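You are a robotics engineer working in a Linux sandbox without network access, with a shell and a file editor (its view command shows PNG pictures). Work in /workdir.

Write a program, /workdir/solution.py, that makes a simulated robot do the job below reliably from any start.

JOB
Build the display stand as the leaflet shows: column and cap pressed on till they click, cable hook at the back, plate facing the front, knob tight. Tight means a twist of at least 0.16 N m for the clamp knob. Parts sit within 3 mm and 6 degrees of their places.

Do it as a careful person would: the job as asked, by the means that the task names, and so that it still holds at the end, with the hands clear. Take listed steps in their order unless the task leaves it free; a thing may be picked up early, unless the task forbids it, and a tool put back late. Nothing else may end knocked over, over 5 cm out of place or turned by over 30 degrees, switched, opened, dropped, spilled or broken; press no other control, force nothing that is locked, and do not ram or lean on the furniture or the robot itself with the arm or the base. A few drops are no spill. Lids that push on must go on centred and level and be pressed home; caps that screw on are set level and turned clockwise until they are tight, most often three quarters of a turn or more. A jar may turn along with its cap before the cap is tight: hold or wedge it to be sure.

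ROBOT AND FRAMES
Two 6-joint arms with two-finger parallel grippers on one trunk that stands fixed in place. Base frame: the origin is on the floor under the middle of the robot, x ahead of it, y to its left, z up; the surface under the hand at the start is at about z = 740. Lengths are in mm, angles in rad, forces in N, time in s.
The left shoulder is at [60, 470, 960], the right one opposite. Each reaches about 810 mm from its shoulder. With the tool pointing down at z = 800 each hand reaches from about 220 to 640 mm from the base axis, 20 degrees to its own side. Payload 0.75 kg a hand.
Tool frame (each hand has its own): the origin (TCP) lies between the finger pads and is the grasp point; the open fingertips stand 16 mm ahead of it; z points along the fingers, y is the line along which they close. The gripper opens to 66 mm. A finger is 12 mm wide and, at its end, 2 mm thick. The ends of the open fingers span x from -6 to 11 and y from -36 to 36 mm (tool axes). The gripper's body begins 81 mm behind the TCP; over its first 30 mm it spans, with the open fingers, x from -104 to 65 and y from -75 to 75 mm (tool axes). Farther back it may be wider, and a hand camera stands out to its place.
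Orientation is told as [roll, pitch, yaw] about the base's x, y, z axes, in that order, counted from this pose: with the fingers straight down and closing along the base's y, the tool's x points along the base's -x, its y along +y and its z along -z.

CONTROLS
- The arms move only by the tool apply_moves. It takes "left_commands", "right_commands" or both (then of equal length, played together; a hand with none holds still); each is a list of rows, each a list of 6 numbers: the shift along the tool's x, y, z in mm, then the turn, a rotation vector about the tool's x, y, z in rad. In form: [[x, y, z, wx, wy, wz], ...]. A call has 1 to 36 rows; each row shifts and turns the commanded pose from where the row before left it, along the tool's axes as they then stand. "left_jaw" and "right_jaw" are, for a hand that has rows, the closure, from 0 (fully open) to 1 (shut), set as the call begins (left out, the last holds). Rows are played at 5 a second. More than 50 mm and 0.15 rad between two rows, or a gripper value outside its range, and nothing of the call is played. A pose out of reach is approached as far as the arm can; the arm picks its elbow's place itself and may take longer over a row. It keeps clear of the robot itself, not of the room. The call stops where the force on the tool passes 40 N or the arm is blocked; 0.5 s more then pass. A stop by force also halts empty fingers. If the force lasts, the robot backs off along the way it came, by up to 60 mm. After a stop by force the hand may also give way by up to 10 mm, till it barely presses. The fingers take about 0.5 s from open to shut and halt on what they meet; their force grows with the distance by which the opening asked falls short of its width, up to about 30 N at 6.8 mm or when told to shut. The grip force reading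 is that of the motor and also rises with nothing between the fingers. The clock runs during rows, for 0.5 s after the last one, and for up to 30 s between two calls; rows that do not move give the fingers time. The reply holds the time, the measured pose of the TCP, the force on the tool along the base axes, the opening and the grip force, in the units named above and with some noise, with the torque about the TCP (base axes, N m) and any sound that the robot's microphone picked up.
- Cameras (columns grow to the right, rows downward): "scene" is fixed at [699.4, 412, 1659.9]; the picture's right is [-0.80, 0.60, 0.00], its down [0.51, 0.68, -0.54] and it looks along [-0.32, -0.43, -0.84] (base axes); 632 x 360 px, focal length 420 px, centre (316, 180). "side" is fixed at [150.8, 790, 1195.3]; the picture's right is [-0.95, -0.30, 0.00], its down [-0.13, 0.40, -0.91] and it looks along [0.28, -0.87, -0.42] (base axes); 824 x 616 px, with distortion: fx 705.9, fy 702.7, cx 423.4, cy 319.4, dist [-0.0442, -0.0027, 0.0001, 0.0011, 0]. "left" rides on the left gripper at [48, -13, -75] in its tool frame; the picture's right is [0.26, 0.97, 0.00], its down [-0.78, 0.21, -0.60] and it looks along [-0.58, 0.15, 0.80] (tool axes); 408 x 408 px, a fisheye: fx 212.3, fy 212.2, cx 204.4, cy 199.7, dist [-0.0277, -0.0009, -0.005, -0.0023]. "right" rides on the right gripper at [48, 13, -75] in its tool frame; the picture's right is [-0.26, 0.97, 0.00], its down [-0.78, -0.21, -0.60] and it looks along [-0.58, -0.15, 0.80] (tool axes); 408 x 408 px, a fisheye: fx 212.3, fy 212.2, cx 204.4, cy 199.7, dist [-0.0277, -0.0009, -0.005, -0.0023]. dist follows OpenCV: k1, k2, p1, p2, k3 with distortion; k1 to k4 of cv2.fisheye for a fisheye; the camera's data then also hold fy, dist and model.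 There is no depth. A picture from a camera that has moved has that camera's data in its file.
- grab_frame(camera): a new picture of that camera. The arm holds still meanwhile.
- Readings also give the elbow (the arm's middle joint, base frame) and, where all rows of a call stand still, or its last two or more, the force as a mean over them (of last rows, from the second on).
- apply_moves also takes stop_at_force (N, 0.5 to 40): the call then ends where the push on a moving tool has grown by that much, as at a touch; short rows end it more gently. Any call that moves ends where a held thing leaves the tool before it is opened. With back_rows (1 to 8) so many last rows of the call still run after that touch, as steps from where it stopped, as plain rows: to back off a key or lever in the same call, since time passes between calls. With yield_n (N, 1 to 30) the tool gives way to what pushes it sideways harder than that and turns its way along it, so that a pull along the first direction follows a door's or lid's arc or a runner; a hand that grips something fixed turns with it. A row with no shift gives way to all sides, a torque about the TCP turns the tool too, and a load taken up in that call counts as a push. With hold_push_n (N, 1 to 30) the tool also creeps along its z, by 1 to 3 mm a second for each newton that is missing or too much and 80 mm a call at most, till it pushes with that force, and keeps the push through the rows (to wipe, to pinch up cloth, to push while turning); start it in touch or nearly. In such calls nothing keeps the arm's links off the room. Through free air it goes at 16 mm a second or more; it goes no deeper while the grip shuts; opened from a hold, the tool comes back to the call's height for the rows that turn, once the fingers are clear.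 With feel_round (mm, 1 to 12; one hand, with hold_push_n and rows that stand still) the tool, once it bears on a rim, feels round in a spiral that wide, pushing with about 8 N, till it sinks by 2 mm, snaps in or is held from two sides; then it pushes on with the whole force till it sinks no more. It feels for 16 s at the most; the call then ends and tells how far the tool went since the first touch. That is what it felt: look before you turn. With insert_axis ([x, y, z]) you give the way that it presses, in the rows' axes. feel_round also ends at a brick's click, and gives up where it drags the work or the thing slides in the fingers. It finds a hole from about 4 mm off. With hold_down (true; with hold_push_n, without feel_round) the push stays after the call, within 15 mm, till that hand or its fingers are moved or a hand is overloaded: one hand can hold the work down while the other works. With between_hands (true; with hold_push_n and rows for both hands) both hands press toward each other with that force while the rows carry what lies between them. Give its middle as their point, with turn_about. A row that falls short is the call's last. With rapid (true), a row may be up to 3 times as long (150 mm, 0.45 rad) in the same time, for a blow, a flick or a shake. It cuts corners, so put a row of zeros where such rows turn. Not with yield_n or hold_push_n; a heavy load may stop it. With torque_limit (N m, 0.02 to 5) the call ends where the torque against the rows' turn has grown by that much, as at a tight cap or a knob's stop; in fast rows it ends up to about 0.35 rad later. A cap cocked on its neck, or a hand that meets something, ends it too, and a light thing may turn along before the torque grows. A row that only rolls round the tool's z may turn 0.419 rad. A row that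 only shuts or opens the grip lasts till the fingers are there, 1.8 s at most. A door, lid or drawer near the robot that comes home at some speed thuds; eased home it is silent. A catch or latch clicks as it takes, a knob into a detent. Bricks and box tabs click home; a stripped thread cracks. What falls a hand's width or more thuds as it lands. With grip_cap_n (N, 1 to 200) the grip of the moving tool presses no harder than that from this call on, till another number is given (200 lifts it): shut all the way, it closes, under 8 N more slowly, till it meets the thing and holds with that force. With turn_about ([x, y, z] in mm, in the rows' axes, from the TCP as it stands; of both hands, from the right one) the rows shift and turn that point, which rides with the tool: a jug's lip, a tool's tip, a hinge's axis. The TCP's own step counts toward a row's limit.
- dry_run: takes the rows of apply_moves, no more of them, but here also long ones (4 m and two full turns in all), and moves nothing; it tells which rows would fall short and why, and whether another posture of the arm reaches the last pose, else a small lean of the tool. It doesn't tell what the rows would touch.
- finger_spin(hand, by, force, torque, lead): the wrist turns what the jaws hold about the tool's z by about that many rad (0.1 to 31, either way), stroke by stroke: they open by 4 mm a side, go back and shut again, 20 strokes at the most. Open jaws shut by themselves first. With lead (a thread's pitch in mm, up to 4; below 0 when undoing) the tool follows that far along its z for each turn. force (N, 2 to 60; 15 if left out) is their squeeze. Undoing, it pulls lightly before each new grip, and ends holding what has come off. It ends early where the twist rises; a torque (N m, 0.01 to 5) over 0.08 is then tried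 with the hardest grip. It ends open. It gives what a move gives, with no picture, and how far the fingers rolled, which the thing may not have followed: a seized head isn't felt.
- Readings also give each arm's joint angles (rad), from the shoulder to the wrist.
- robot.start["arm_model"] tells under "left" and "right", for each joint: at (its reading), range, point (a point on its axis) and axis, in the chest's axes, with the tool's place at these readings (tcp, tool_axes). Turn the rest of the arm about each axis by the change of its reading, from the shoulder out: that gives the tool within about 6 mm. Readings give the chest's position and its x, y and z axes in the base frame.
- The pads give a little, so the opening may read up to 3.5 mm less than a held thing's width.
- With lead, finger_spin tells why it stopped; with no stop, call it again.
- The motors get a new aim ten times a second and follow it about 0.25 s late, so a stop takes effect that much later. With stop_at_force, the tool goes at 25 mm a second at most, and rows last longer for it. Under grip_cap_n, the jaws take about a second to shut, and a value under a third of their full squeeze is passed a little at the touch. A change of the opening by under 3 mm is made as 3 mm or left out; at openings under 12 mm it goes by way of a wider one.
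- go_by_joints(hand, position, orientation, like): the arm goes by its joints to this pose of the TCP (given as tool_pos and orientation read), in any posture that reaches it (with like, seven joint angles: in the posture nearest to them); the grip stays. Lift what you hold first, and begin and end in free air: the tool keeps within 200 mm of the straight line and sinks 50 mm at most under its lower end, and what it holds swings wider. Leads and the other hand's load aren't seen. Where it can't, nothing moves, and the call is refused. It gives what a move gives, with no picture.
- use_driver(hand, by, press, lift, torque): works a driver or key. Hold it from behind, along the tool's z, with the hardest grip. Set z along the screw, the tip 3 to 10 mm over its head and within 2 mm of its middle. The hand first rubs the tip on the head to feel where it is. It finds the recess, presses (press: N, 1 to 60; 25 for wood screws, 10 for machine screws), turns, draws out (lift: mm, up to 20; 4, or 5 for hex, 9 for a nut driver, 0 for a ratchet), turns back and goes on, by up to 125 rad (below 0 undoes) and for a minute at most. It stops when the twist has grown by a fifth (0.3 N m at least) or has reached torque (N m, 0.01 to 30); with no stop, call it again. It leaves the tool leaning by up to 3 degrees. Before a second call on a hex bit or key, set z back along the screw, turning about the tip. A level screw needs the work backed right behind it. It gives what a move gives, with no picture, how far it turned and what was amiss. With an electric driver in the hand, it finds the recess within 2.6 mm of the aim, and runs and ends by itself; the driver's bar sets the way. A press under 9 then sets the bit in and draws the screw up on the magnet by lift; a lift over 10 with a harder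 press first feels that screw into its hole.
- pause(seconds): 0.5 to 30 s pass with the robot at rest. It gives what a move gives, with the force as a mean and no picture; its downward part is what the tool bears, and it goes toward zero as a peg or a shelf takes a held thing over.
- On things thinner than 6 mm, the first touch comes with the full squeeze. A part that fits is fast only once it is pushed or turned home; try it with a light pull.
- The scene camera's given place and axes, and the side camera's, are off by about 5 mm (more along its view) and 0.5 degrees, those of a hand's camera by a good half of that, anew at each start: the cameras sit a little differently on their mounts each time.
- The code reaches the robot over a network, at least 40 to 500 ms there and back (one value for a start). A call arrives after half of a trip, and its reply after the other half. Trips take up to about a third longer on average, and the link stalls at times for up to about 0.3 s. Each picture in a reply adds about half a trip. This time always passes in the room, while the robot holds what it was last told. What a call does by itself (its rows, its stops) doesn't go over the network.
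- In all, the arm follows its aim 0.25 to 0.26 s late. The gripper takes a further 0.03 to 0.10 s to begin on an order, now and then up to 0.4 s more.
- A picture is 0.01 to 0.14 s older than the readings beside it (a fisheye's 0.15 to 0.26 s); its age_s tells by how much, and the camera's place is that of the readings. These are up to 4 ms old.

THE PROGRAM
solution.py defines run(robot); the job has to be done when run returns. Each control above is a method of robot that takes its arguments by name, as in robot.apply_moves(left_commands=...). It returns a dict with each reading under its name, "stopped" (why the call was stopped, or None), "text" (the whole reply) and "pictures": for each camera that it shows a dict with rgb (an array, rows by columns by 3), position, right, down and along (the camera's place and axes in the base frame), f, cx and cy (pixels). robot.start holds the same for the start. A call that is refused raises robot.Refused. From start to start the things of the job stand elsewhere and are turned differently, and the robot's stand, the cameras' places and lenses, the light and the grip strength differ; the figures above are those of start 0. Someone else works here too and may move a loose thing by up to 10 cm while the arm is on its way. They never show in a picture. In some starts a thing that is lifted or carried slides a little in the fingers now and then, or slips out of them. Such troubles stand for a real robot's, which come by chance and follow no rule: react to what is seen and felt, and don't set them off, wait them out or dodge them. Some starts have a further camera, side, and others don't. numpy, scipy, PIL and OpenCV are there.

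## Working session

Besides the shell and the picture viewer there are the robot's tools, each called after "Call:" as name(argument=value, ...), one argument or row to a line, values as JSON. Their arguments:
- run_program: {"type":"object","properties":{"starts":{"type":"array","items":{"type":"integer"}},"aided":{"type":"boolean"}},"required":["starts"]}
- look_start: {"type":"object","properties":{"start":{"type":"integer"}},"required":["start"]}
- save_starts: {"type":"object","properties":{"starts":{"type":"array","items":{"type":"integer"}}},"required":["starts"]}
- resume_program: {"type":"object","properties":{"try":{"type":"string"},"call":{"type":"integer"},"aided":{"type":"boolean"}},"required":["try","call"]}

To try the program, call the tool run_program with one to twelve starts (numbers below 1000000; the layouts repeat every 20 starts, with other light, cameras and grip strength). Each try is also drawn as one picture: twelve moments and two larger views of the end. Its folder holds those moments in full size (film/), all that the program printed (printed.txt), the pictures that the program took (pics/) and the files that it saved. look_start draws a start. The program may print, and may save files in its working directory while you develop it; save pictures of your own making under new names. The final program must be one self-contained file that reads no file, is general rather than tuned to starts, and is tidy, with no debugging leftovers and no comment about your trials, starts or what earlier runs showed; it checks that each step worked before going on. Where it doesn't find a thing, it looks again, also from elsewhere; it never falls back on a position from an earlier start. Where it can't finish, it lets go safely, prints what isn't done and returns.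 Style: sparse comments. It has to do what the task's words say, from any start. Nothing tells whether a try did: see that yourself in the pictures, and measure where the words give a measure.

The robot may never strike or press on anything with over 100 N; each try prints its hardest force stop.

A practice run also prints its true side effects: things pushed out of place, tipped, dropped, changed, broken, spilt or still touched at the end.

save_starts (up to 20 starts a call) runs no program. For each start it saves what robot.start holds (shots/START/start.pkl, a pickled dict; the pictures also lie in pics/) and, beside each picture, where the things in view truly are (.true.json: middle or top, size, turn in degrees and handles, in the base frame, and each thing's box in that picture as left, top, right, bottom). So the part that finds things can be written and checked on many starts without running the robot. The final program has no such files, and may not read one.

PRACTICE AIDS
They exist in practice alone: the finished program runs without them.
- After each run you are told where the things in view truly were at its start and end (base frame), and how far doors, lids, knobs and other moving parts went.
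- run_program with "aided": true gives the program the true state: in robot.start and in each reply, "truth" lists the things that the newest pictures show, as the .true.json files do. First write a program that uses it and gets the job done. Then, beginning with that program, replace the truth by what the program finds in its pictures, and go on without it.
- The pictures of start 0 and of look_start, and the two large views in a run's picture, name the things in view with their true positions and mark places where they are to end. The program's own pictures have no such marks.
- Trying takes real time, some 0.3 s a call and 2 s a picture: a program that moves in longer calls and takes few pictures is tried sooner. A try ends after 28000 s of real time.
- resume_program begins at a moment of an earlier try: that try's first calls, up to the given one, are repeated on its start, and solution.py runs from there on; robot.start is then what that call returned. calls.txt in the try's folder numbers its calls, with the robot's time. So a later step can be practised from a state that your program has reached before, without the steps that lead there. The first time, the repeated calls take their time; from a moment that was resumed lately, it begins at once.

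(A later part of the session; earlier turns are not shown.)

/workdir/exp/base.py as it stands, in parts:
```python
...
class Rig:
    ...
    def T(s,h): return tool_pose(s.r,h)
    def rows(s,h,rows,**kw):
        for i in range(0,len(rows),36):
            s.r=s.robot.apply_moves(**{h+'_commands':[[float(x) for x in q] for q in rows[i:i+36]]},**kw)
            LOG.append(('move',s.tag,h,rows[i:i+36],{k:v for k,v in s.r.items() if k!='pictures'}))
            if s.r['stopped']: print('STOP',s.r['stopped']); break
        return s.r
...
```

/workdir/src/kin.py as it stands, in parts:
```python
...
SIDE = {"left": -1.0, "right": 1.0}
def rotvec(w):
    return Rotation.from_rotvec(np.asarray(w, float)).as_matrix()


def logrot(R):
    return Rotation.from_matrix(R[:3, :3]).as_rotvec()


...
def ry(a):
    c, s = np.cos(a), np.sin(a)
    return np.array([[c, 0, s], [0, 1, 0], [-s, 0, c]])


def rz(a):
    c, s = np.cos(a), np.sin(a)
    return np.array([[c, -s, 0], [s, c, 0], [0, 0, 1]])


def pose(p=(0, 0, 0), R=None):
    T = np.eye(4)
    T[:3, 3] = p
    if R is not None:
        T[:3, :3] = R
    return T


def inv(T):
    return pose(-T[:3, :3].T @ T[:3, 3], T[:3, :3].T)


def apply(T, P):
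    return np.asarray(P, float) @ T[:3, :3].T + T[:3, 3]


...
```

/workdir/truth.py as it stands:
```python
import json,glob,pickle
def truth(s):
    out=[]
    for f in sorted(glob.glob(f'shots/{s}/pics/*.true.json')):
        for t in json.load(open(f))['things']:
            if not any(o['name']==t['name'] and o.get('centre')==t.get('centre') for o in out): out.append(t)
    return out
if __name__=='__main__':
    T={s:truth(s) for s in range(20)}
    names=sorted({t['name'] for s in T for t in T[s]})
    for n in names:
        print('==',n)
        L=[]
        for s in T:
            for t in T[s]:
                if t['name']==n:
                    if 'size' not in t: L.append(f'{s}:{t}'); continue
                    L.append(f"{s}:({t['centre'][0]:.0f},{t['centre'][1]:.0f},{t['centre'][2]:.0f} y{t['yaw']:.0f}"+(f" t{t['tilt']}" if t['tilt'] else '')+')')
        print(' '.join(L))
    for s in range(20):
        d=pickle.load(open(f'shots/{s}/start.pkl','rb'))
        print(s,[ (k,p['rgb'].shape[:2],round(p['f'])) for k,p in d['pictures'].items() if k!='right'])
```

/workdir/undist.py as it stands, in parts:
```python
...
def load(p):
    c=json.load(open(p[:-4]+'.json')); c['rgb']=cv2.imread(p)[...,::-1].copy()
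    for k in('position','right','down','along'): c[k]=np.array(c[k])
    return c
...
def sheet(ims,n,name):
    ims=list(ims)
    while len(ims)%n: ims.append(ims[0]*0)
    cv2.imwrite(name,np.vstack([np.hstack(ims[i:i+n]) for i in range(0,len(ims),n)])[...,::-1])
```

```bash
cd /workdir; cat > src/shape.py <<'EOF'
import cv2
from scipy.spatial import ConvexHull


def unit(v):
    v = np.asarray(v, float)
    return v / (np.linalg.norm(v, axis=-1, keepdims=True) + 1e-12)


def dot(a, b):
    return np.einsum("...i,...i->...", a, b)


def rect(x0, x1, y0, y1, r=0.0):
    e = 1e-3
    return np.array([[x1 - r + e, y0 + r], [x1 - r + e, y1 - r + e], [x0 + r, y1 - r + e], [x0 + r, y0 + r]])


def square(size, r=0.0):
    return rect(-size / 2, size / 2, -size / 2, size / 2, r)


def planes_of(points):
    return np.unique(ConvexHull(points).equations.round(4), axis=0)


def lift(xy, z):
    xy = np.asarray(xy, float)
    return np.concatenate([xy, np.full(xy.shape[:-1] + (1,), float(z))], -1)


def side_normals(core):
    d = unit(np.roll(core, -1, 0) - core)
    return np.c_[d[:, 1], -d[:, 0]]


def corner_arcs(core, count):
    """For each corner of a polygon, outward directions that sweep round it."""
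    n = side_normals(core)
    a1 = np.arctan2(n[:, 1], n[:, 0])
    a0 = np.roll(a1, 1)
    a = a0[:, None] + ((a1 - a0) % (2 * np.pi))[:, None] * np.asarray(count)
    return np.stack([np.cos(a), np.sin(a)], -1)


class Shape:
    """Convex pieces (some with a bore) and points along their rounded edges."""

    def __init__(self, step=1.5):
        self.step = step
        self.pieces, self.corners, self.rows = [], [], []

    def solid(self, points, bore=None):
        self.pieces.append((planes_of(points), bore))
        self.corners.append(np.asarray(points, float))

    def edge(self, a, b, n1, n2, radius=0.0, weight=1.0):
        a, b = np.asarray(a, float), np.asarray(b, float)
        length = np.linalg.norm(b - a)
        count = int(round(length / self.step))
        for f in (np.arange(count) + 0.5) / max(count, 1):
            self.rows.append(np.r_[a + f * (b - a), (b - a) / length, unit(n1), unit(n2), radius, weight])

    def rim(self, core, r, z, up, slope, fillet, weight, inward=False, frame=None):
        frame = np.eye(4) if frame is None else frame
        normals = side_normals(core)
        spots = []
        for a, b, n in zip(core, np.roll(core, -1, 0), normals):
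            count = int(round(np.linalg.norm(b - a) / self.step))
            spots += [(a + (b - a) * (i + 0.5) / count + r * n, n) for i in range(count)]
        count = int(round(r * np.pi / 2 / self.step))
        if count:
            for c, arc in zip(core, corner_arcs(core, (np.arange(count) + 0.5) / count)):
                spots += [(c + r * n, n) for n in arc]
        top = np.array([0, 0, up])
        for p, n in spots:
            side = unit(lift(-n if inward else n, slope))
            a = lift(p, z) - fillet * (side + top) / (1 + side @ top)
            R = frame[:3, :3]
            self.rows.append(np.r_[apply(frame, a), R @ [-n[1], n[0], 0], R @ side, R @ top, fillet, weight])

    def prism(self, core, r, z0, z1, taper=0.0, fillet=0.7, bore=None, rims=(1.0, 1.0), sides=1.0, frame=None):
        """A polygon grown by r, between two heights; its top is narrower by taper on each side."""
        frame = np.eye(4) if frame is None else frame
        normals = side_normals(core)
        before = np.roll(normals, 1, 0)
        round_one = np.ptp(core, axis=0).max() < 0.1
        top = core if round_one else core - taper * (normals + before) / (1 + dot(normals, before))[:, None]
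        r_top = r - taper if round_one else r
        slope = taper / (z1 - z0)
        arcs = corner_arcs(core, np.linspace(0, 1, 5 if r > 5 else 3))
        points = np.concatenate([lift(core[:, None] + r * arcs, z0), lift(top[:, None] + r_top * arcs, z1)])
        hole = None
        if bore is not None:
            around = (bore[0][:, None] + bore[1] * corner_arcs(bore[0], np.linspace(0, 1, 4))).reshape(-1, 2)
            hole = planes_of(apply(frame, np.r_[lift(around, z0 - 50), lift(around, z1 + 50)]))
        self.solid(apply(frame, points.reshape(-1, 3)), hole)
        for ring, radius, z, up, weight in ((core, r, z0, -1, rims[0]), (top, r_top, z1, 1, rims[1])):
            if weight:
                self.rim(ring, radius, z, up, slope, fillet, weight, frame=frame)
                if bore is not None:
                    self.rim(bore[0], bore[1], z, up, 0.0, min(fillet, 0.5), weight, True, frame)
        if sides:
            R = frame[:3, :3]
            for a, b, n1, n2 in zip(core, top, before, normals):
                self.edge(apply(frame, lift(a, z0 + fillet)), apply(frame, lift(b, z1 - fillet)),
                          R @ lift(n1, slope), R @ lift(n2, slope), (r + r_top) / 2, sides)

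    def wire(self, path, radius):
        path = np.asarray(path, float)
        for a, b in zip(path, path[1:]):
            out, up = unit(np.cross(b - a, [0, 0, 1])), np.array([0, 0, 1.0])
            for n1, n2 in ((out, up), (up, -out), (-out, -up), (-up, out)):
                self.edge(a, b, n1, n2, radius)

    def done(self):
        E = np.array(self.rows).reshape(-1, 14)
        E = E[~self.blocked(E[:, :3], E[:, :3], margin=-E[:, 12] - 0.3)]
        self.axis, self.along, self.n1, self.n2 = E[:, 0:3], E[:, 3:6], E[:, 6:9], E[:, 9:12]
        self.radius, self.weight = E[:, 12], E[:, 13]
        self.points = np.concatenate(self.corners)
        self.centre = (self.points.min(0) + self.points.max(0)) / 2
        self.reach = np.linalg.norm(self.points - self.centre, axis=1).max()
        return self

    def blocked(self, P, eye, margin=0.0):
        """Which of the straight lines from the points P to the eye pass through this shape."""
        hit = np.zeros(len(P), bool)
        margin = np.reshape(margin, (-1, 1))
        for planes, bore in self.pieces:
            t0, t1 = span(planes, P, eye, margin)
            inside = t0 < t1
            if bore is not None and inside.any():
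                s0, s1 = span(bore, P, eye, -margin)
                inside &= (t0 < s0) | (t1 > s1)
            hit |= inside
        return hit

    def distance(self, P):
        """Roughly how far the points lie outside the shape."""
        best = np.full(P.shape[:-1], np.inf)
        for planes, bore in self.pieces:
            d = (P @ planes[:, :3].T + planes[:, 3]).max(-1)
            if bore is not None:
                d = np.maximum(d, -(P @ bore[:, :3].T + bore[:, 3]).max(-1))
            best = np.minimum(best, d)
        return best

    def outline(self, eye, stride=1):
        """The edge points seen from the eye: place, direction, outward side, weight, whether a contour."""
        k = slice(stride // 2, None, stride)
        a, t, n1, n2, r, w = self.axis[k], self.along[k], self.n1[k], self.n2[k], self.radius[k], self.weight[k]
        v = eye - a
        front1, front2 = dot(n1, v) > r, dot(n2, v) > r
        contour = front1 != front2
        keep = contour | (front1 & front2 & (r < 1.6))
        a, t, n1, n2, r, w, v, contour = (x[keep] for x in (a, t, n1, n2, r, w, v, contour))
        v = v - dot(v, t)[:, None] * t
        sine = np.clip(r / (np.linalg.norm(v, axis=1) + 1e-9), 0, 1)[:, None]
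        m = unit(np.cross(t, v))
        m *= np.sign(dot(m, n1 + n2))[:, None]
        m = np.where(contour[:, None], m * np.sqrt(1 - sine ** 2) + unit(v) * sine, unit(n1 + n2))
        p = a + r[:, None] * m
        keep = ~self.blocked(p + m * (0.25 + 0.45 * np.minimum(r, 1.6))[:, None], eye)
        return p[keep], t[keep], m[keep], w[keep], contour[keep]


def span(planes, P, eye, margin):
    start = P @ planes[:, :3].T + planes[:, 3] - margin
    rate = (eye - P) @ planes[:, :3].T
    rate = np.where(np.abs(rate) < 1e-9, 1e-9, rate)
    t = -start / rate
    return np.where(rate < 0, t, 0).max(1).clip(0, None), np.where(rate > 0, t, 1).min(1).clip(None, 1)
EOF
cat > src/view.py <<'EOF'
class View:
    """One picture, its lens, and the pose of the tool that carries the camera."""

    def __init__(self, picture, tool=None, mount=None, width=None):
        self.rgb = np.ascontiguousarray(picture["rgb"])
        self.image = self.rgb.astype(np.float32)
        self.f = np.array([picture["f"], picture.get("fy", picture["f"])])
        self.c = np.array([picture["cx"], picture["cy"]])
        self.dist = np.asarray(picture.get("dist", np.zeros(5)), float)
        self.fisheye = picture.get("model") == "fisheye"
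        axes = Rotation.from_matrix(np.c_[picture["right"], picture["down"], picture["along"]]).as_matrix()
        self.given = pose(picture["position"], axes)
        self.tool = self.given if tool is None else tool
        self.mount = np.eye(4) if mount is None else mount
        self.width = width
        self.held = []

    @property
    def camera(self):
        return self.tool @ self.mount

    def project(self, P):
        x, y, z = P[..., 0], P[..., 1], P[..., 2]
        k = self.dist
        if self.fisheye:
            r = np.hypot(x, y) + 1e-9
            t = np.arctan2(r, z)
            t2 = np.minimum(t, 1.3) ** 2
            s = t * (1 + t2 * (k[0] + t2 * (k[1] + t2 * (k[2] + t2 * k[3])))) / r
        else:
            z = np.maximum(z, 1e-3)
            r2 = np.minimum((x * x + y * y) / (z * z), 1.5)
            s = (1 + r2 * (k[0] + r2 * k[1])) / z
        return P[..., :2] * s[..., None] * self.f + self.c

    def rays(self, uv):
        xy = (np.asarray(uv, float) - self.c) / self.f
        rd = np.linalg.norm(xy, axis=-1) + 1e-9
        r, k = rd, self.dist
        for _ in range(6):
            r2 = np.minimum(r, 1.3) ** 2
            r = rd / (1 + r2 * (k[0] + r2 * (k[1] + (r2 * (k[2] + r2 * k[3]) if self.fisheye else 0))))
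        t = r if self.fisheye else np.arctan(r)
        return np.concatenate([xy * (np.sin(t) / rd)[..., None], np.cos(t)[..., None]], -1)

    def inside(self, uv, border=3):
        h, w = self.rgb.shape[:2]
        ok = (uv[..., 0] > border) & (uv[..., 0] < w - 1 - border) & (uv[..., 1] > border) & (uv[..., 1] < h - 1 - border)
        if self.fisheye:
            ok &= np.linalg.norm(uv - self.c, axis=-1) < LENS_CIRCLE * self.f[0] - border
        return ok

    def sample(self, uv, image=None):
        image = self.image if image is None else image
        flat = uv.reshape(-1, 2).astype(np.float32)
        count = len(flat)
        flat = np.concatenate([flat, np.zeros((-count % 1024 or (1024 if not count else 0), 2), np.float32)])
        out = cv2.remap(image, flat.reshape(-1, 1024, 2), None, cv2.INTER_LINEAR, borderMode=cv2.BORDER_REPLICATE)
        return out.reshape((len(flat),) + image.shape[2:])[:count].reshape(uv.shape[:-1] + image.shape[2:])

    def behind_hand(self, P, margin=1.5):
        """Which points, given in the camera's frame, the gripper hides."""
        if self.width is None:
            return np.zeros(len(P), bool)
        Q, eye = apply(self.mount, P), self.mount[:3, 3]
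        hidden = unit(Q - eye)[:, 2] < 0.07
        for s in (1, -1):
            flip, shift = np.array([1, s, 1]), np.array([0, self.width / 2, 0])
            hidden |= FINGER.blocked(Q * flip - shift, eye * flip - shift, margin)
        return hidden

    def edges(self, shape, T, others=(), spacing=3.0, own=False):
        """The visible edge points of a shape at the pose T (in the frame that self.tool is given in)."""
        X = inv(self.camera) @ T
        eye = inv(X)[:3, 3]
        near = max(np.linalg.norm(eye - shape.centre) - 0.5 * shape.reach, 60)
        stride = max(1, int(round(spacing * near / self.f[0] / shape.step)))
        p, t, m, w, contour = shape.outline(eye, stride)
        pc = apply(X, p)
        keep = self.inside(self.project(pc), 4)
        if not own:
            keep[keep] = ~self.behind_hand(pc[keep])
        for other, place in others:
            Y = inv(place) @ T
            if keep.any() and may_hide(other, inv(place) @ self.camera, apply(Y, shape.centre), shape.reach):
                keep[keep] = ~other.blocked(apply(Y, p[keep] + 0.5 * m[keep]), apply(Y, eye))
        return p[keep], t[keep], m[keep], w[keep], contour[keep]

    def linearise(self, X, p, t, m):
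        """Pixel places, outward pixel normals, and pixels gained along them for each mm (camera axes)."""
        pc = apply(X, p)
        uv = self.project(pc)
        J = np.stack([(self.project(pc + 0.01 * e) - uv) / 0.01 for e in np.eye(3)], -1)
        d = unit(np.einsum("nij,nj->ni", J, t @ X[:3, :3].T))
        n = np.c_[d[:, 1], -d[:, 0]]
        n *= np.where(dot(n, np.einsum("nij,nj->ni", J, m @ X[:3, :3].T)) < 0, -1, 1)[:, None]
        return pc, uv, n, np.einsum("ni,nij->nj", n, J)

    def profiles(self, uv, n, reach):
        """Across each edge point: offsets in pixels, the colour step there and its strength from 0 to 1."""
        s = np.arange(-reach - 1, reach + 1.01, 0.5)
        tangent = np.c_[-n[:, 1], n[:, 0]]
        spots = uv[:, None, None] + s[None, :, None, None] * n[:, None, None] \
            + np.array([-1.5, -0.5, 0.5, 1.5])[None, None, :, None] * tangent[:, None, None]
        colour = self.sample(spots).mean(2)
        step = np.linalg.norm(colour[:, 3:] - colour[:, :-3], axis=-1) / np.sqrt(3)
        level = (colour[:, 3:] + colour[:, :-3]).mean(-1) / 2
        return (s[3:] + s[:-3]) / 2, step, step ** 2 / (step ** 2 + (3.0 + 0.08 * level) ** 2)

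    def search(self, uv, n, spread):
        """The offset of the likeliest picture edge near each point, and how strong it is."""
        s, step, strength = self.profiles(uv, n, np.ceil(2.2 * spread + 0.5))
        a, b, c = step[:, :-2], step[:, 1:-1], step[:, 2:]
        merit = np.where((b >= a) & (b > c), strength[:, 1:-1] * b ** 0.3, 0) * np.exp(-0.5 * (s[1:-1] / (1.3 * spread)) ** 2)
        i, k = np.arange(len(uv)), merit.argmax(1)
        a, b, c = a[i, k], b[i, k], c[i, k]
        offset = s[k + 1] + 0.25 * np.clip((a - c) / np.minimum(a - 2 * b + c, -1e-6), -1, 1)
        return offset, strength[i, k + 1] * (merit[i, k] > 0)


def may_hide(shape, camera, target, reach):
    eye = camera[:3, 3]
    f = np.clip((shape.centre - eye) @ (target - eye) / np.sum((target - eye) ** 2), 0, 1)
    return np.linalg.norm(eye + f * (target - eye) - shape.centre) < shape.reach + reach


class Unknown:
    """A pose to be estimated, with a prior: sigmas in mm and rad, along the prior's own axes."""

    def __init__(self, T, sigma=None, prior=None):
        self.T = T.copy()
        self.prior = T.copy() if prior is None else prior
        self.sigma = None if sigma is None else np.asarray(sigma, float)
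        self.spread = np.zeros(6)


def difference(A, B):
    D = inv(A) @ B
    return np.r_[D[:3, 3], logrot(D)]


def moved(T, d):
    return T @ pose(d[:3], rotvec(d[3:]))


class Sight:
    """A shape seen in a view: ties the tool's pose to the thing's."""

    def __init__(self, view, tool, shape, thing, others=(), own=False, spacing=3.0):
        self.view, self.tool, self.shape, self.thing = view, tool, shape, thing
        self.others, self.own, self.spacing = others, own, spacing
        self.score = self.count = self.support = 0

    def refresh(self):
        self.view.tool = self.tool.T
        others = [(s, T.T if isinstance(T, Unknown) else T) for s, T in self.others]
        self.found = self.view.edges(self.shape, self.thing.T, others, self.spacing, self.own)

    def measure(self, spread):
        p, t, m, w, _ = self.found
        view = self.view
        X = inv(self.tool.T @ view.mount) @ self.thing.T
        pc, uv, n, g = view.linearise(X, p, t, m)
        offset, strength = view.search(uv, n, spread)
        weight = w * strength ** 2 / (1 + (offset / (0.6 * spread)) ** 2) ** 2
        gb, gt = g @ X[:3, :3], g @ view.mount[:3, :3].T
        self.count = w.sum()
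        self.support = np.sum(w * strength * np.exp(-0.5 * (offset / 0.8) ** 2))
        self.score = self.support / (self.count + 3)
        return offset, weight, -np.c_[gt, np.cross(apply(view.mount, pc), gt)], np.c_[gb, np.cross(p, gb)]


def solve(sights, spreads=(4, 3, 2, 1.5, 1, 1), noise=1.0):
    """Moves the unknown poses till the shapes' edges lie on the pictures' edges."""
    free = []
    for s in sights:
        free += [u for u in (s.tool, s.thing) if u.sigma is not None and u not in free]
    size = 6 * len(free)
    for index, spread in enumerate(spreads):
        H, b = np.zeros((size, size)), np.zeros(size)
        for i, u in enumerate(free):
            k = slice(6 * i, 6 * i + 6)
            J = np.eye(6)
            J[:3, :3] = u.prior[:3, :3].T @ u.T[:3, :3]
            J /= u.sigma[:, None]
            H[k, k] += J.T @ J
            b[k] -= J.T @ (difference(u.prior, u.T) / u.sigma)
        for s in sights:
            if index % 2 == 0:
                s.refresh()
            if not len(s.found[0]):
                s.score = s.count = s.support = 0
                continue
            offset, weight, Jtool, Jthing = s.measure(spread)
            J = np.zeros((len(offset), size))
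            for u, Ju in ((s.tool, Jtool), (s.thing, Jthing)):
                if u.sigma is not None:
                    J[:, 6 * free.index(u):6 * free.index(u) + 6] += Ju
            weight = weight / (noise * spread) ** 2
            H += J.T @ (J * weight[:, None])
            b += J.T @ (weight * offset)
        if not size:
            break
        covariance = np.linalg.inv(H)
        d = covariance @ b
        for i, u in enumerate(free):
            u.T = moved(u.T, d[6 * i:6 * i + 6])
            u.spread = np.sqrt(np.diag(covariance)[6 * i:6 * i + 6])
    for s in sights:
        s.view.tool = s.tool.T
EOF
python3 - <<'EOF'
import pickle,numpy as np,glob
for s in range(0,20,3):
    d=pickle.load(open(f'shots/{s}/start.pkl','rb'))
    for h in ('left','right'):
        p=d['pictures'][h]; im=p['rgb'].max(2); v,u=np.mgrid[:408,:408]
        r=np.hypot(u-p['cx'],v-p['cy']); 
        print(s,h,p['f'],p['cx'],p['cy'],p['dist'],np.percentile(r[im>45],99.99).round(1))
EOF
```

```text
0 left 212.3 204.4 199.7 [-0.0277 -0.0009 -0.005  -0.0023] 225.7
0 right 212.3 204.4 199.7 [-0.0277 -0.0009 -0.005  -0.0023] 226.1
3 left 212.3 204.4 199.7 [-0.0277 -0.0009 -0.005  -0.0023] 226.5
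3 right 212.3 204.4 199.7 [-0.0277 -0.0009 -0.005  -0.0023] 226.2
6 left 212.3 204.4 199.7 [-0.0277 -0.0009 -0.005  -0.0023] 226.1
6 right 212.3 204.4 199.7 [-0.0277 -0.0009 -0.005  -0.0023] 226.1
9 left 212.3 204.4 199.7 [-0.0277 -0.0009 -0.005  -0.0023] 225.8
9 right 212.3 204.4 199.7 [-0.0277 -0.0009 -0.005  -0.0023] 226.1
12 left 212.3 204.4 199.7 [-0.0277 -0.0009 -0.005  -0.0023] 226.2
12 right 212.3 204.4 199.7 [-0.0277 -0.0009 -0.005  -0.0023] 225.7
15 left 212.3 204.4 199.7 [-0.0277 -0.0009 -0.005  -0.0023] 226.6
15 right 212.3 204.4 199.7 [-0.0277 -0.0009 -0.005  -0.0023] 226.7
18 left 212.3 204.4 199.7 [-0.0277 -0.0009 -0.005  -0.0023] 226.5
18 right 212.3 204.4 199.7 [-0.0277 -0.0009 -0.005  -0.0023] 226.1
```

```bash
cd /workdir; cat > exp/pmodels.py <<'EOF'
LENS_CIRCLE=1.055
D=dict(b_r=12,b_t=8,b_f=1.0,b_x=150,b_y=320,
 f_front=150,f_back=-30,f_wf=88,f_wb=50,f_r=20,f_t=12,f_f=1.5,st_w=30,st_h=56,st_c=6,st_tap=2.5,
 c_w=35.5,c_in=31,c_band=12,c_bw=36,c_r=2.5,
 bo_w=56,bo_tap=4,bo_in=38,bo_r=4,bo_h=20,
 cl_w=47,cl_in=38,cl_r=4,cl_h=14,hk_y=10,hk_x=49,hk_z=7,hk_r=2.5,hk_e=32,hk_c=5,
 sp_w=45,sp_in=38,sp_r=4,sp_h=35,sp_f=0.7,
 a_w=49,a_in=38,a_r=4,a_h=32,a_bw=28,a_x=70,a_sr=4,a_top=79,a_bh=32,
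 w_r=13,w_in=4.5,w_h=5,k_r=16,k_in=4,k_h=17,k_b=3,
 cp_w=37,cp_r=3,cp_z=10,cp_h=18,cp_pw=29,cp_c=2,cp_tap=1.5,
 p_r=12,p_in=4.5,p_h=26,p_nw=16,p_nz0=3,p_nz1=23,p_x0=45,p_x1=49,p_s=92,p_zc=13,p_cr=6,
 A_x=9,A_z=15.5,B_x=0,B_z=14,C_x=-23,C_y=7.5,D_x=20,D_y=6,E_y=20,A_y=0.3,B_y=0.1,A_t=1.5)
def build(n,D=D):
    g=type('G',(),D); s=Shape()
    if n=='board':
        s.step=3; s.prism(rect(-g.b_x,g.b_x,-g.b_y,g.b_y,g.b_r),g.b_r,-g.b_t,0,fillet=g.b_f,rims=(0.3,1),sides=0)
    if n=='foot':
        s.step=2
        s.prism(np.array([[g.f_front-g.f_r,-g.f_wf],[g.f_front-g.f_r,g.f_wf],[g.f_back+g.f_r,g.f_wb],[g.f_back+g.f_r,-g.f_wb]]),g.f_r,0,g.f_t,fillet=g.f_f,rims=(0.4,1))
        s.prism(square(g.st_w,0.3),0.3,g.f_t,g.st_h-g.st_c,fillet=0.1,rims=(0.5,0))
        s.prism(square(g.st_w,0.3),0.3,g.st_h-g.st_c,g.st_h,taper=g.st_tap,fillet=0.1,rims=(0,1))
    if n=='column':
        s.prism(square(g.c_bw,g.c_r),g.c_r,0,g.c_band,fillet=0.3,bore=(square(g.c_in,0.5),0.5))
        s.prism(square(g.c_w,g.c_r),g.c_r,g.c_band,200,fillet=0.3,bore=(square(g.c_in,0.5),0.5),rims=(0,1))
    if n=='boot': s.prism(square(g.bo_w,g.bo_r),g.bo_r,0,g.bo_h,taper=g.bo_tap,bore=(square(g.bo_in,0.5),0.5))
    if n=='clip':
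        s.prism(square(g.cl_w,g.cl_r),g.cl_r,0,g.cl_h,bore=(square(g.cl_in,0.5),0.5))
        y,x,c=g.hk_y,g.hk_x,g.hk_c
        s.wire(lift([[-23.5,-y],[-x+c,-y],[-x,-y+c],[-x,y-c],[-x+c,y],[-g.hk_e,y]],g.hk_z),g.hk_r)
    if n=='spacer': s.prism(square(g.sp_w,g.sp_r),g.sp_r,0,g.sp_h,fillet=g.sp_f,bore=(square(g.sp_in,0.5),0.5))
    if n=='arm':
        s.prism(square(g.a_w,g.a_r),g.a_r,0,g.a_h,bore=(square(g.a_in,0.5),0.5))
        s.prism(rect(22,g.a_x,-g.a_bw/2,g.a_bw/2,0.1),0.1,0,g.a_bh,sides=0) if 0 else None
        r=g.a_bw/2
        s.prism(rect(22,g.a_x+0.1,-r,r,0.1),0.1,0,g.a_bh,sides=0)
        s.prism(square(2*r,r)+[g.a_x,0],r,0,g.a_bh)
        s.prism(square(2*g.a_sr,g.a_sr)+[g.a_x,0],g.a_sr,g.a_bh,g.a_top,rims=(0.3,1))
    if n=='washer': s.prism(square(2*g.w_r,g.w_r),g.w_r,0,g.w_h,bore=(square(2*g.w_in,g.w_in),g.w_in))
    if n=='knob':
        s.prism(square(2*g.k_r,g.k_r),g.k_r,g.k_b,g.k_h,bore=(square(2*g.k_in,g.k_in),g.k_in))
    if n=='cap':
        s.prism(square(g.cp_pw,1),1,0,g.cp_z,rims=(0.5,0))
        s.prism(square(g.cp_w,g.cp_r),g.cp_r,g.cp_z,g.cp_h,fillet=g.cp_tap)
    if n=='plate':
        s.prism(square(2*g.p_r,g.p_r),g.p_r,0,g.p_h,bore=(square(2*g.p_in,g.p_in),g.p_in))
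        s.prism(rect(7,g.p_x0+1,-g.p_nw/2,g.p_nw/2,0.5),0.5,g.p_nz0,g.p_nz1,sides=0)
        s.prism(square(g.p_s,g.p_cr),g.p_cr,g.p_x0,g.p_x1,frame=pose([0,0,g.p_zc],ry(np.pi/2)),fillet=0.5)
    if n=='finger':
        A,B,C,Dd,E=np.array([[g.A_x,g.A_y,g.A_z],[g.B_x,g.B_y,g.B_z],[g.C_x,g.C_y,-52],[g.D_x,g.D_y,-40],[g.D_x,g.E_y,-40]])
        A2=A+[0,g.A_t,0]
        s.solid([A,B,C,Dd,E,A2,B+[0,1.5,0],[-22,7.5,-60],[-22,26,-60],[20,8,-60],[20,26,-60]])
        s.solid([[x,y,z] for y in (7.5,26.5) for x,z in ((19,-40),(26,-46),(29.5,-52),(28,-58),(21,-62),(19,-62))])
        s.solid([[x,y,z] for x in(-18,21) for y in(8,26.5) for z in(-60,-81)])
        s.pts=(A,B,C,Dd,E,A2)
    return s.done()
FINGER=build('finger')
def tips(width,D=D):
    A,B,C,Dd,E,A2=build('finger',D).pts
    s=Shape(1.0); s.corners=[np.array([A,C])]
    for sg in(1,-1):
        f=lambda p:(p+[0,width/2,0])*[1,sg,1]; m=lambda v:np.array(v)*[1,sg,1]
        s.edge(f(A),f(B),m([0,-1,0]),m([0,0,1]),weight=2)
        s.edge(f(B),f(C),m([0,-1,0.1]),m([-1,0,0.3]))
        s.edge(f(A2),f(A2+0.8*(E-A2)),m([1,0,0.2]),m([0,1,0.3]))
    return s.done()
NAMES={'display stand foot':('foot',(60,0,28)),'column boot':('boot',(0,0,10)),'cable clip':('clip',(-14,0,7)),'height spacer':('spacer',(0,0,17.5)),'stand arm':('arm',(29.5,0,39.5)),'swivel washer':('washer',(0,0,2.5)),'mounting plate':('plate',(18.5,0,13)),'stand column':('column',(0,0,100)),'clamp knob':('knob',(0,0,8.5)),'column cap':('cap',(0,0,9)),'cream parts board':('board',(0,0,26))}
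def true_things(tl):
    out=[]
    for t in tl:
        if t['name'] not in NAMES: continue
        n,c=NAMES[t['name']]; R=rz(np.radians(t['yaw']-90))
        if n=='plate': R=R@ry(np.radians(3))
        T=pose(np.array(t['centre'])-R@c,R)
        if n not in('plate','washer') and not t['tilt']: T[2,3]=748 if n=='board' else t['foot_top_z'][0]
        out.append((n,T,t['tilt']))
    return out
def overlay(sights,scale=3,gamma=0.7,crop=None):
    v=sights[0].view
    im=cv2.resize((255*(v.rgb/255.)**gamma).astype(np.uint8),None,fx=scale,fy=scale,interpolation=cv2.INTER_CUBIC)
    for s in sights:
        s.refresh(); p,t,m,w,c=s.found
        if not len(p): continue
        pc,uv,n,g=v.linearise(inv(v.camera)@s.thing.T,p,t,m); o,st=v.search(uv,n,1)
        for q,a,b in zip(uv,o,st):
            cv2.circle(im,tuple(((q+0.5)*scale*16-8).astype(int)),16,(0,255,0) if abs(a)<0.8 and b>0.3 else (255,0,255),-1,cv2.LINE_AA,4)
    return im
EOF
cat > dev.py <<'EOF'
import sys,pickle,glob,time
for f in ('src/kin.py','src/shape.py','src/view.py','exp/pmodels.py'): exec(open(f).read())
from undist import sheet
from truth import truth
np.set_printoptions(suppress=True,linewidth=160,precision=2)
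def mount0(h):
    s=SIDE[h]; R=Rotation.from_matrix(np.c_[[-s*0.2555,0.967,0],[-0.7753,-s*0.205,-0.597],[-0.577,-s*0.153,0.802]]).as_matrix()
    return pose([48.3,s*13,-74.3],R)
EOF
cat > t1.py <<'EOF'
exec(open('dev.py').read())
# finger geometry + mounts
def jac(sh,sh2,p,t,eye,d):
    p2,t2,*_=sh2.outline(eye)
    if not len(p2): return np.zeros_like(p)
    k=(np.linalg.norm(p[:,None]-p2[None],axis=2)+20*(1-np.abs(t@t2.T))).argmin(1)
    v=(p2[k]-p); v-=dot(v,t)[:,None]*t
    return np.where(np.linalg.norm(v,axis=1,keepdims=True)<3*d,v/d,0)
if __name__=='__main__':
  sets=[]
  for f in sorted(glob.glob('runs/004*/log.pkl')):
    L=pickle.load(open(f,'rb'))
    for h in SIDE:
        sets.append((f[9:16],h,[(l[3],l[4][h+'_width']) for l in L if l[0]=='pic' and l[2]==h and l[1] in('fingers','survey') and l[4][h+'_width']>10][:6]))
  keys='A_x A_z B_x B_z C_x C_y E_y A_y B_y A_t'.split()
  U=[Unknown(np.eye(4),[2.5]*3+[0.005]*3) for s in sets]
  for it in range(4):
    H=np.eye(len(keys))*0.3; b=np.zeros(len(keys)); ims=[]
    sh={w:tips(w) for w in(66,46,26)}; sh2={(w,k):tips(w,{**D,k:D[k]+0.2}) for w in sh for k in keys}
    for (f,h,P),u in zip(sets,U):
        S=[Sight(View(p,np.eye(4),mount0(h),w),u,sh[round(w)],Unknown(np.eye(4)),own=True) for p,w in P]
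        solve(S,(8,6,4,3,2,1.5,1,1) if it==0 else (2,1,1))
        Js=[];ws=[];os=[]
        for s,(p,w) in zip(S,P):
            s.refresh(); o,wt,Jt,Jb=s.measure(1); eye=s.view.camera[:3,3]
            Js.append(np.c_[Jt,np.array([dot(Jb[:,:3],jac(s.shape,sh2[round(w),k],s.found[0],s.found[1],eye,0.2)) for k in keys]).T]); ws.append(wt); os.append(o)
        J,w,o=np.concatenate(Js),np.concatenate(ws),np.concatenate(os)
        HH=J.T@(J*w[:,None]); bb=J.T@(w*o); HH[:6,:6]+=np.diag(u.sigma**-2.); bb[:6]-=difference(u.prior,u.T)/u.sigma**2
        K=HH[6:,:6]@np.linalg.inv(HH[:6,:6]); H+=HH[6:,6:]-K@HH[:6,6:]; b+=bb[6:]-K@bb[:6]
        if it==3: print(f,h,u.T[:3,3],np.degrees(logrot(u.T)),u.spread[:3],[round(s.score,2) for s in S]); ims.append(overlay(S[2:3],2)[200:760,150:750])
    d=np.linalg.solve(H,b)
    for k,x in zip(keys,d): D[k]+=x
    print({k:round(float(D[k]),2) for k in keys})
  sheet(ims[:3],3,'pics/a.png')
EOF
python3 t1.py
```

```text
{'A_x': 7.78, 'A_z': 18.65, 'B_x': -0.78, 'B_z': 15.7, 'C_x': -26.65, 'C_y': 8.01, 'E_y': 22.57, 'A_y': 0.29, 'B_y': -0.11, 'A_t': 1.56}
{'A_x': 6.94, 'A_z': 21.79, 'B_x': -1.09, 'B_z': 16.11, 'C_x': -26.92, 'C_y': 7.67, 'E_y': 24.85, 'A_y': 0.38, 'B_y': -0.15, 'A_t': 0.31}
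{'A_x': 7.07, 'A_z': 22.52, 'B_x': -1.26, 'B_z': 15.79, 'C_x': -26.09, 'C_y': 7.06, 'E_y': 25.97, 'A_y': 0.39, 'B_y': 0.0, 'A_t': -0.4}
start0/ left [-0.06 -0.89  3.26] [-0.24 -0.04 -0.58] [0.04 0.03 0.09] [np.float64(0.78), np.float64(0.73), np.float64(0.72), np.float64(0.85), np.float64(0.83), np.float64(0.75)]
start0/ right [-1.15  0.96 -0.56] [ 0.   -0.31  0.25] [0.04 0.03 0.1 ] [np.float64(0.71), np.float64(0.69), np.float64(0.76), np.float64(0.78), np.float64(0.83), np.float64(0.77)]
start10 left [ 1.64  1.08 -3.15] [-0.4   0.06 -0.17] [0.04 0.03 0.1 ] [np.float64(0.73), np.float64(0.8), np.float64(0.8), np.float64(0.81), np.float64(0.82), np.float64(0.75)]
start10 right [-1.2   1.   -0.78] [0.11 0.18 0.11] [0.04 0.03 0.09] [np.float64(0.8), np.float64(0.81), np.float64(0.79), np.float64(0.79), np.float64(0.81), np.float64(0.84)]
start16 left [ 1.14  0.91 -3.6 ] [-0.45 -0.11 -0.01] [0.04 0.03 0.1 ] [np.float64(0.79), np.float64(0.79), np.float64(0.79), np.float64(0.84), np.float64(0.84), np.float64(0.79)]
start16 right [-2.99  1.93 -0.18] [-0.13 -0.15  0.07] [0.03 0.03 0.09] [np.float64(0.75), np.float64(0.77), np.float64(0.8), np.float64(0.83), np.float64(0.8), np.float64(0.79)]
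start4/ left [ 0.14  0.68 -0.94] [-0.25  0.16 -0.65] [0.04 0.03 0.1 ] [np.float64(0.75), np.float64(0.78), np.float64(0.76), np.float64(0.85), np.float64(0.84), np.float64(0.78)]
start4/ right [-1.57 -0.12  2.11] [0.04 0.06 0.05] [0.04 0.03 0.09] [np.float64(0.75), np.float64(0.77), np.float64(0.79), np.float64(0.85), np.float64(0.84), np.float64(0.77)]
start7/ left [-0.91  0.93 -3.7 ] [ 0.1  -0.2  -0.06] [0.03 0.03 0.1 ] [np.float64(0.74), np.float64(0.76), np.float64(0.76), np.float64(0.82), np.float64(0.85), np.float64(0.81)]
start7/ right [-2.54  0.14  6.25] [-0.04  0.22  0.23] [0.04 0.03 0.08] [np.float64(0.76), np.float64(0.81), np.float64(0.74), np.float64(0.85), np.float64(0.81), np.float64(0.8)]
{'A_x': 7.49, 'A_z': 21.54, 'B_x': -1.19, 'B_z': 15.54, 'C_x': -26.01, 'C_y': 7.01, 'E_y': 26.57, 'A_y': 0.39, 'B_y': -0.0, 'A_t': -0.24}
```

View /workdir/pics/a.png

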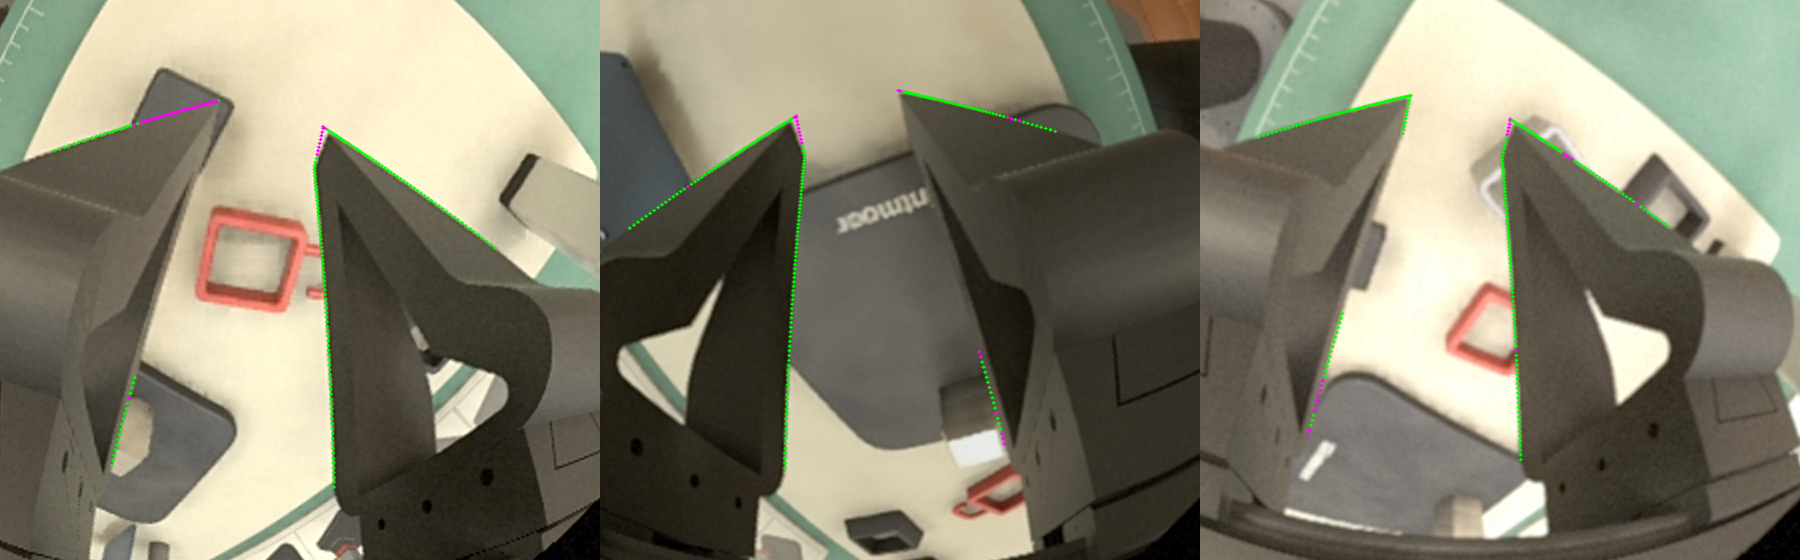

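```bash
cd /workdir; python3 - <<'EOF'
s=open('exp/pmodels.py').read()
s=s.replace("A_x=9,A_z=15.5,B_x=0,B_z=14,C_x=-23,C_y=7.5,D_x=20,D_y=6,E_y=20,A_y=0.3,B_y=0.1,A_t=1.5)","A_x=8.5,A_z=16,B_x=-1,B_z=14.5,C_x=-25,C_y=7,D_x=20,D_y=6,E_y=22,A_y=0.3,B_y=0.0,A_t=1.5,F_x=9.5,F_y=3.5,G_x=17.5,G_y=20,H_x=-2.5,H_y=0.4)")
s=s.replace("s.edge(f(B),f(C),","s.edge(f(np.array([D['H_x'],D['H_y'],12])),f(C),")
s=s.replace("s.edge(f(A2),f(A2+0.8*(E-A2)),","s.edge(f(np.array([D['F_x'],D['F_y'],12])),f(np.array([D['G_x'],D['G_y'],-25])),")
open('exp/pmodels.py','w').write(s)
s=open('t1.py').read()
s=s.replace("'A_x A_z B_x B_z C_x C_y E_y A_y B_y A_t'","'A_x B_x B_z C_x C_y A_y B_y F_x F_y G_x G_y H_x H_y'").replace("range(4)","range(7)").replace("it==3","it==6").replace("[round(s.score,2) for s in S]","np.array([s.score for s in S])").replace("    print({k","    if it>4: print({k")
open('t1.py','w').write(s)
EOF
python3 t1.py
```

```text
{'A_x': 7.71, 'B_x': -1.11, 'B_z': 15.39, 'C_x': -25.06, 'C_y': 6.91, 'A_y': 0.06, 'B_y': -0.06, 'F_x': 10.09, 'F_y': 3.94, 'G_x': 17.52, 'G_y': 20.08, 'H_x': -1.74, 'H_y': 0.37}
start0/ left [ 0.71 -0.85  3.13] [-0.24 -0.06 -0.55] [0.04 0.03 0.08] [0.87 0.82 0.83 0.96 0.93 0.85]
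start0/ right [-0.36  0.94 -0.78] [-0.04 -0.29  0.21] [0.04 0.03 0.09] [0.81 0.75 0.84 0.87 0.92 0.87]
start10 left [ 2.45  1.12 -3.46] [-0.39  0.1  -0.12] [0.04 0.03 0.09] [0.81 0.84 0.84 0.9  0.9  0.79]
start10 right [-0.4   0.98 -1.  ] [0.06 0.21 0.07] [0.04 0.02 0.08] [0.9  0.9  0.89 0.89 0.91 0.91]
start16 left [ 1.91  0.94 -3.77] [-0.49 -0.13 -0.  ] [0.04 0.03 0.09] [0.9  0.86 0.85 0.94 0.95 0.89]
start16 right [-2.17  1.9  -0.53] [-0.16 -0.12  0.03] [0.04 0.02 0.08] [0.84 0.82 0.88 0.92 0.89 0.88]
start4/ left [ 0.92  0.7  -1.15] [-0.23  0.16 -0.62] [0.04 0.03 0.08] [0.86 0.85 0.82 0.95 0.94 0.87]
start4/ right [-0.77 -0.14  1.84] [0.04 0.09 0.02] [0.04 0.02 0.08] [0.84 0.83 0.86 0.95 0.94 0.87]
start7/ left [-0.12  0.96 -3.92] [ 0.14 -0.15 -0.02] [0.04 0.03 0.09] [0.84 0.81 0.81 0.92 0.95 0.91]
start7/ right [-1.75  0.14  6.02] [-0.11  0.21  0.19] [0.04 0.02 0.07] [0.87 0.91 0.84 0.93 0.91 0.91]
{'A_x': 7.58, 'B_x': -1.11, 'B_z': 15.4, 'C_x': -25.07, 'C_y': 6.91, 'A_y': 0.05, 'B_y': -0.06, 'F_x': 10.08, 'F_y': 3.95, 'G_x': 17.51, 'G_y': 20.08, 'H_x': -1.75, 'H_y': 0.37}
```

View /workdir/pics/a.png

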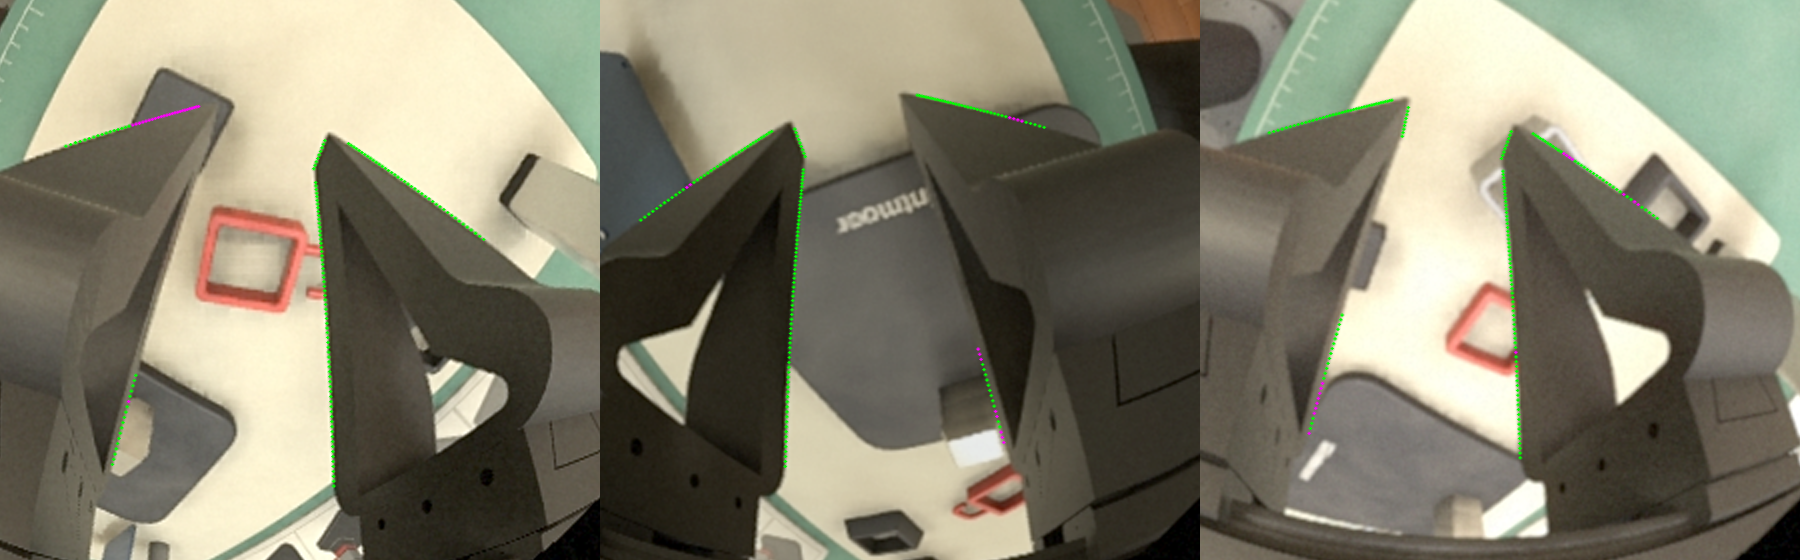

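```bash
cd /workdir; python3 - <<'EOF'
s=open('exp/pmodels.py').read()
s=s.replace("A_x=8.5,A_z=16,B_x=-1,B_z=14.5,C_x=-25,C_y=7,D_x=20,D_y=6,E_y=22,A_y=0.3,B_y=0.0,A_t=1.5,F_x=9.5,F_y=3.5,G_x=17.5,G_y=20,H_x=-2.5,H_y=0.4)","A_x=7.6,A_z=16,B_x=-1.1,B_z=15.4,C_x=-25.1,C_y=6.9,D_x=19.5,D_y=6,E_y=26,A_y=0.05,B_y=0.0,A_t=1.5,F_x=10.1,F_y=3.95,G_x=17.5,G_y=20.1,H_x=-1.75,H_y=0.37)\nimport os,json\nif os.path.exists('D.json'): D.update(json.load(open('D.json')))")
s=s.replace("s.solid([A,B,C,Dd,E,A2,","s.solid([A,B,C,Dd,E,A2,[10.1,3.95,12],")
open('exp/pmodels.py','w').write(s)
EOF
cat >> dev.py <<'EOF'
def jac(sh2,p,t,eye,d):
    p2,t2,*_=sh2.outline(eye)
    if not len(p2): return np.zeros_like(p)
    k=(np.linalg.norm(p[:,None]-p2[None],axis=2)+20*(1-np.abs(t@t2.T))).argmin(1)
    v=(p2[k]-p); v-=dot(v,t)[:,None]*t
    return np.where(np.linalg.norm(v,axis=1,keepdims=True)<2.2*d,v/d,0)
def mounts(L):
    out={}
    for h in SIDE:
        P=[(l[3],l[4][h+'_width']) for l in L if l[0]=='pic' and l[2]==h and l[4][h+'_width']>10][:8]
        u=Unknown(np.eye(4),[2.5]*3+[0.005]*3)
        solve([Sight(View(p,np.eye(4),mount0(h),w),u,tips(w),Unknown(np.eye(4)),own=True) for p,w in P],(8,6,4,3,2,1.5,1,1))
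        out[h]=u.T@mount0(h)
    return out
EOF
cat > t2.py <<'EOF'
exec(open('dev.py').read())
import os
sets=[]
for f,st in (('runs/003_start0',0),('runs/004_start0',0),('runs/004_start4',4),('runs/004_start7',7),('runs/004_start10',10),('runs/004_start16',16)):
    L=pickle.load(open(f+'/log.pkl','rb')); M=mounts(L)
    TH=[(n,Unknown(T,[0.7,0.7,0.05,1e-4,1e-4,0.008] if n not in('plate','washer') else [1,1,1,0.01,0.02,0.02])) for n,T,tilt in true_things(truth(st)) if not tilt or n=='plate']
    SH={n:build(n) for n,_ in TH}
    V=[]
    for l in L:
        if l[0]!='pic' or l[2] not in SIDE: continue
        h=l[2]; v=View(l[3],None,M[h],l[4][h+'_width']); T0=v.given@inv(mount0(h)); 
        u=Unknown(T0,[8,8,8,0.06,0.06,0.06])
        def sights(names): return [Sight(v,u,SH[n],Unknown(t.T),[(SH[m],q.T) for m,q in TH if q is not t and m!='board'],spacing=5) for n,t in TH if n in names]
        best=None
        for k in range(3):
            u.T=T0.copy() if k or not V or V[-1][0]!=h else T0@inv(V[-1][3])@V[-1][2].T
            S=sights(SH if k!=1 else('board','foot')); solve(S,(14,12,10,8,6,4) if k else (6,4),noise=2); S=sights(SH); solve(S,(4,3,2,1.5,1,1))
            sc=sum(s.support for s in S)/sum(s.count for s in S)
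            if best is None or sc>best[0]: best=(sc,u.T.copy())
            if sc>0.55: break
        u.T=best[1]; V.append((h,v,u,T0,l[4],l[1],best[0]))
    print(f,np.array([x[-1] for x in V]))
    sets.append((f,TH,V))
pickle.dump(sets,open('sets.pkl','wb'))
EOF
time python3 t2.py
```

```text
runs/003_start0 [0.61 0.61 0.69 0.44 0.77 0.67 0.72 0.61 0.69 0.73 0.61 0.69 0.67 0.28 0.67 0.66 0.54 0.59 0.57 0.59 0.55 0.45 0.68 0.7  0.61 0.73 0.61 0.63 0.57 0.65 0.61
 0.58 0.64 0.69 0.61 0.62 0.74 0.74 0.75 0.74 0.74 0.74 0.74 0.74 0.74 0.74 0.74 0.74]
runs/004_start0 [0.77 0.78 0.81 0.85 0.77 0.76 0.76 0.76 0.77 0.74 0.79 0.72 0.73 0.73 0.79 0.75 0.7  0.77 0.78 0.78 0.77 0.75 0.69 0.74]
runs/004_start4 [0.67 0.7  0.73 0.76 0.73 0.72 0.75 0.72 0.72 0.71 0.74 0.64 0.64 0.63 0.71 0.71 0.68 0.74 0.73 0.72 0.73 0.74 0.73 0.73]
runs/004_start7 [0.69 0.68 0.6  0.5  0.85 0.79 0.72 0.76 0.77 0.75 0.69 0.66 0.68 0.68 0.72 0.68 0.78 0.76 0.73 0.77 0.76 0.71 0.73 0.73]
runs/004_start10 [0.69 0.68 0.68 0.69 0.7  0.69 0.68 0.69 0.71 0.65 0.65 0.77 0.74 0.74 0.81 0.81 0.79 0.74 0.76 0.79 0.81 0.63 0.68 0.69]
runs/004_start16 [0.67 0.69 0.71 0.73 0.74 0.73 0.75 0.75 0.61 0.71 0.77 0.61 0.63 0.64 0.7  0.74 0.66 0.74 0.72 0.65 0.72 0.77 0.69 0.69]
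real	1m40.439s
user	1m37.138s
sys	0m2.621s
```

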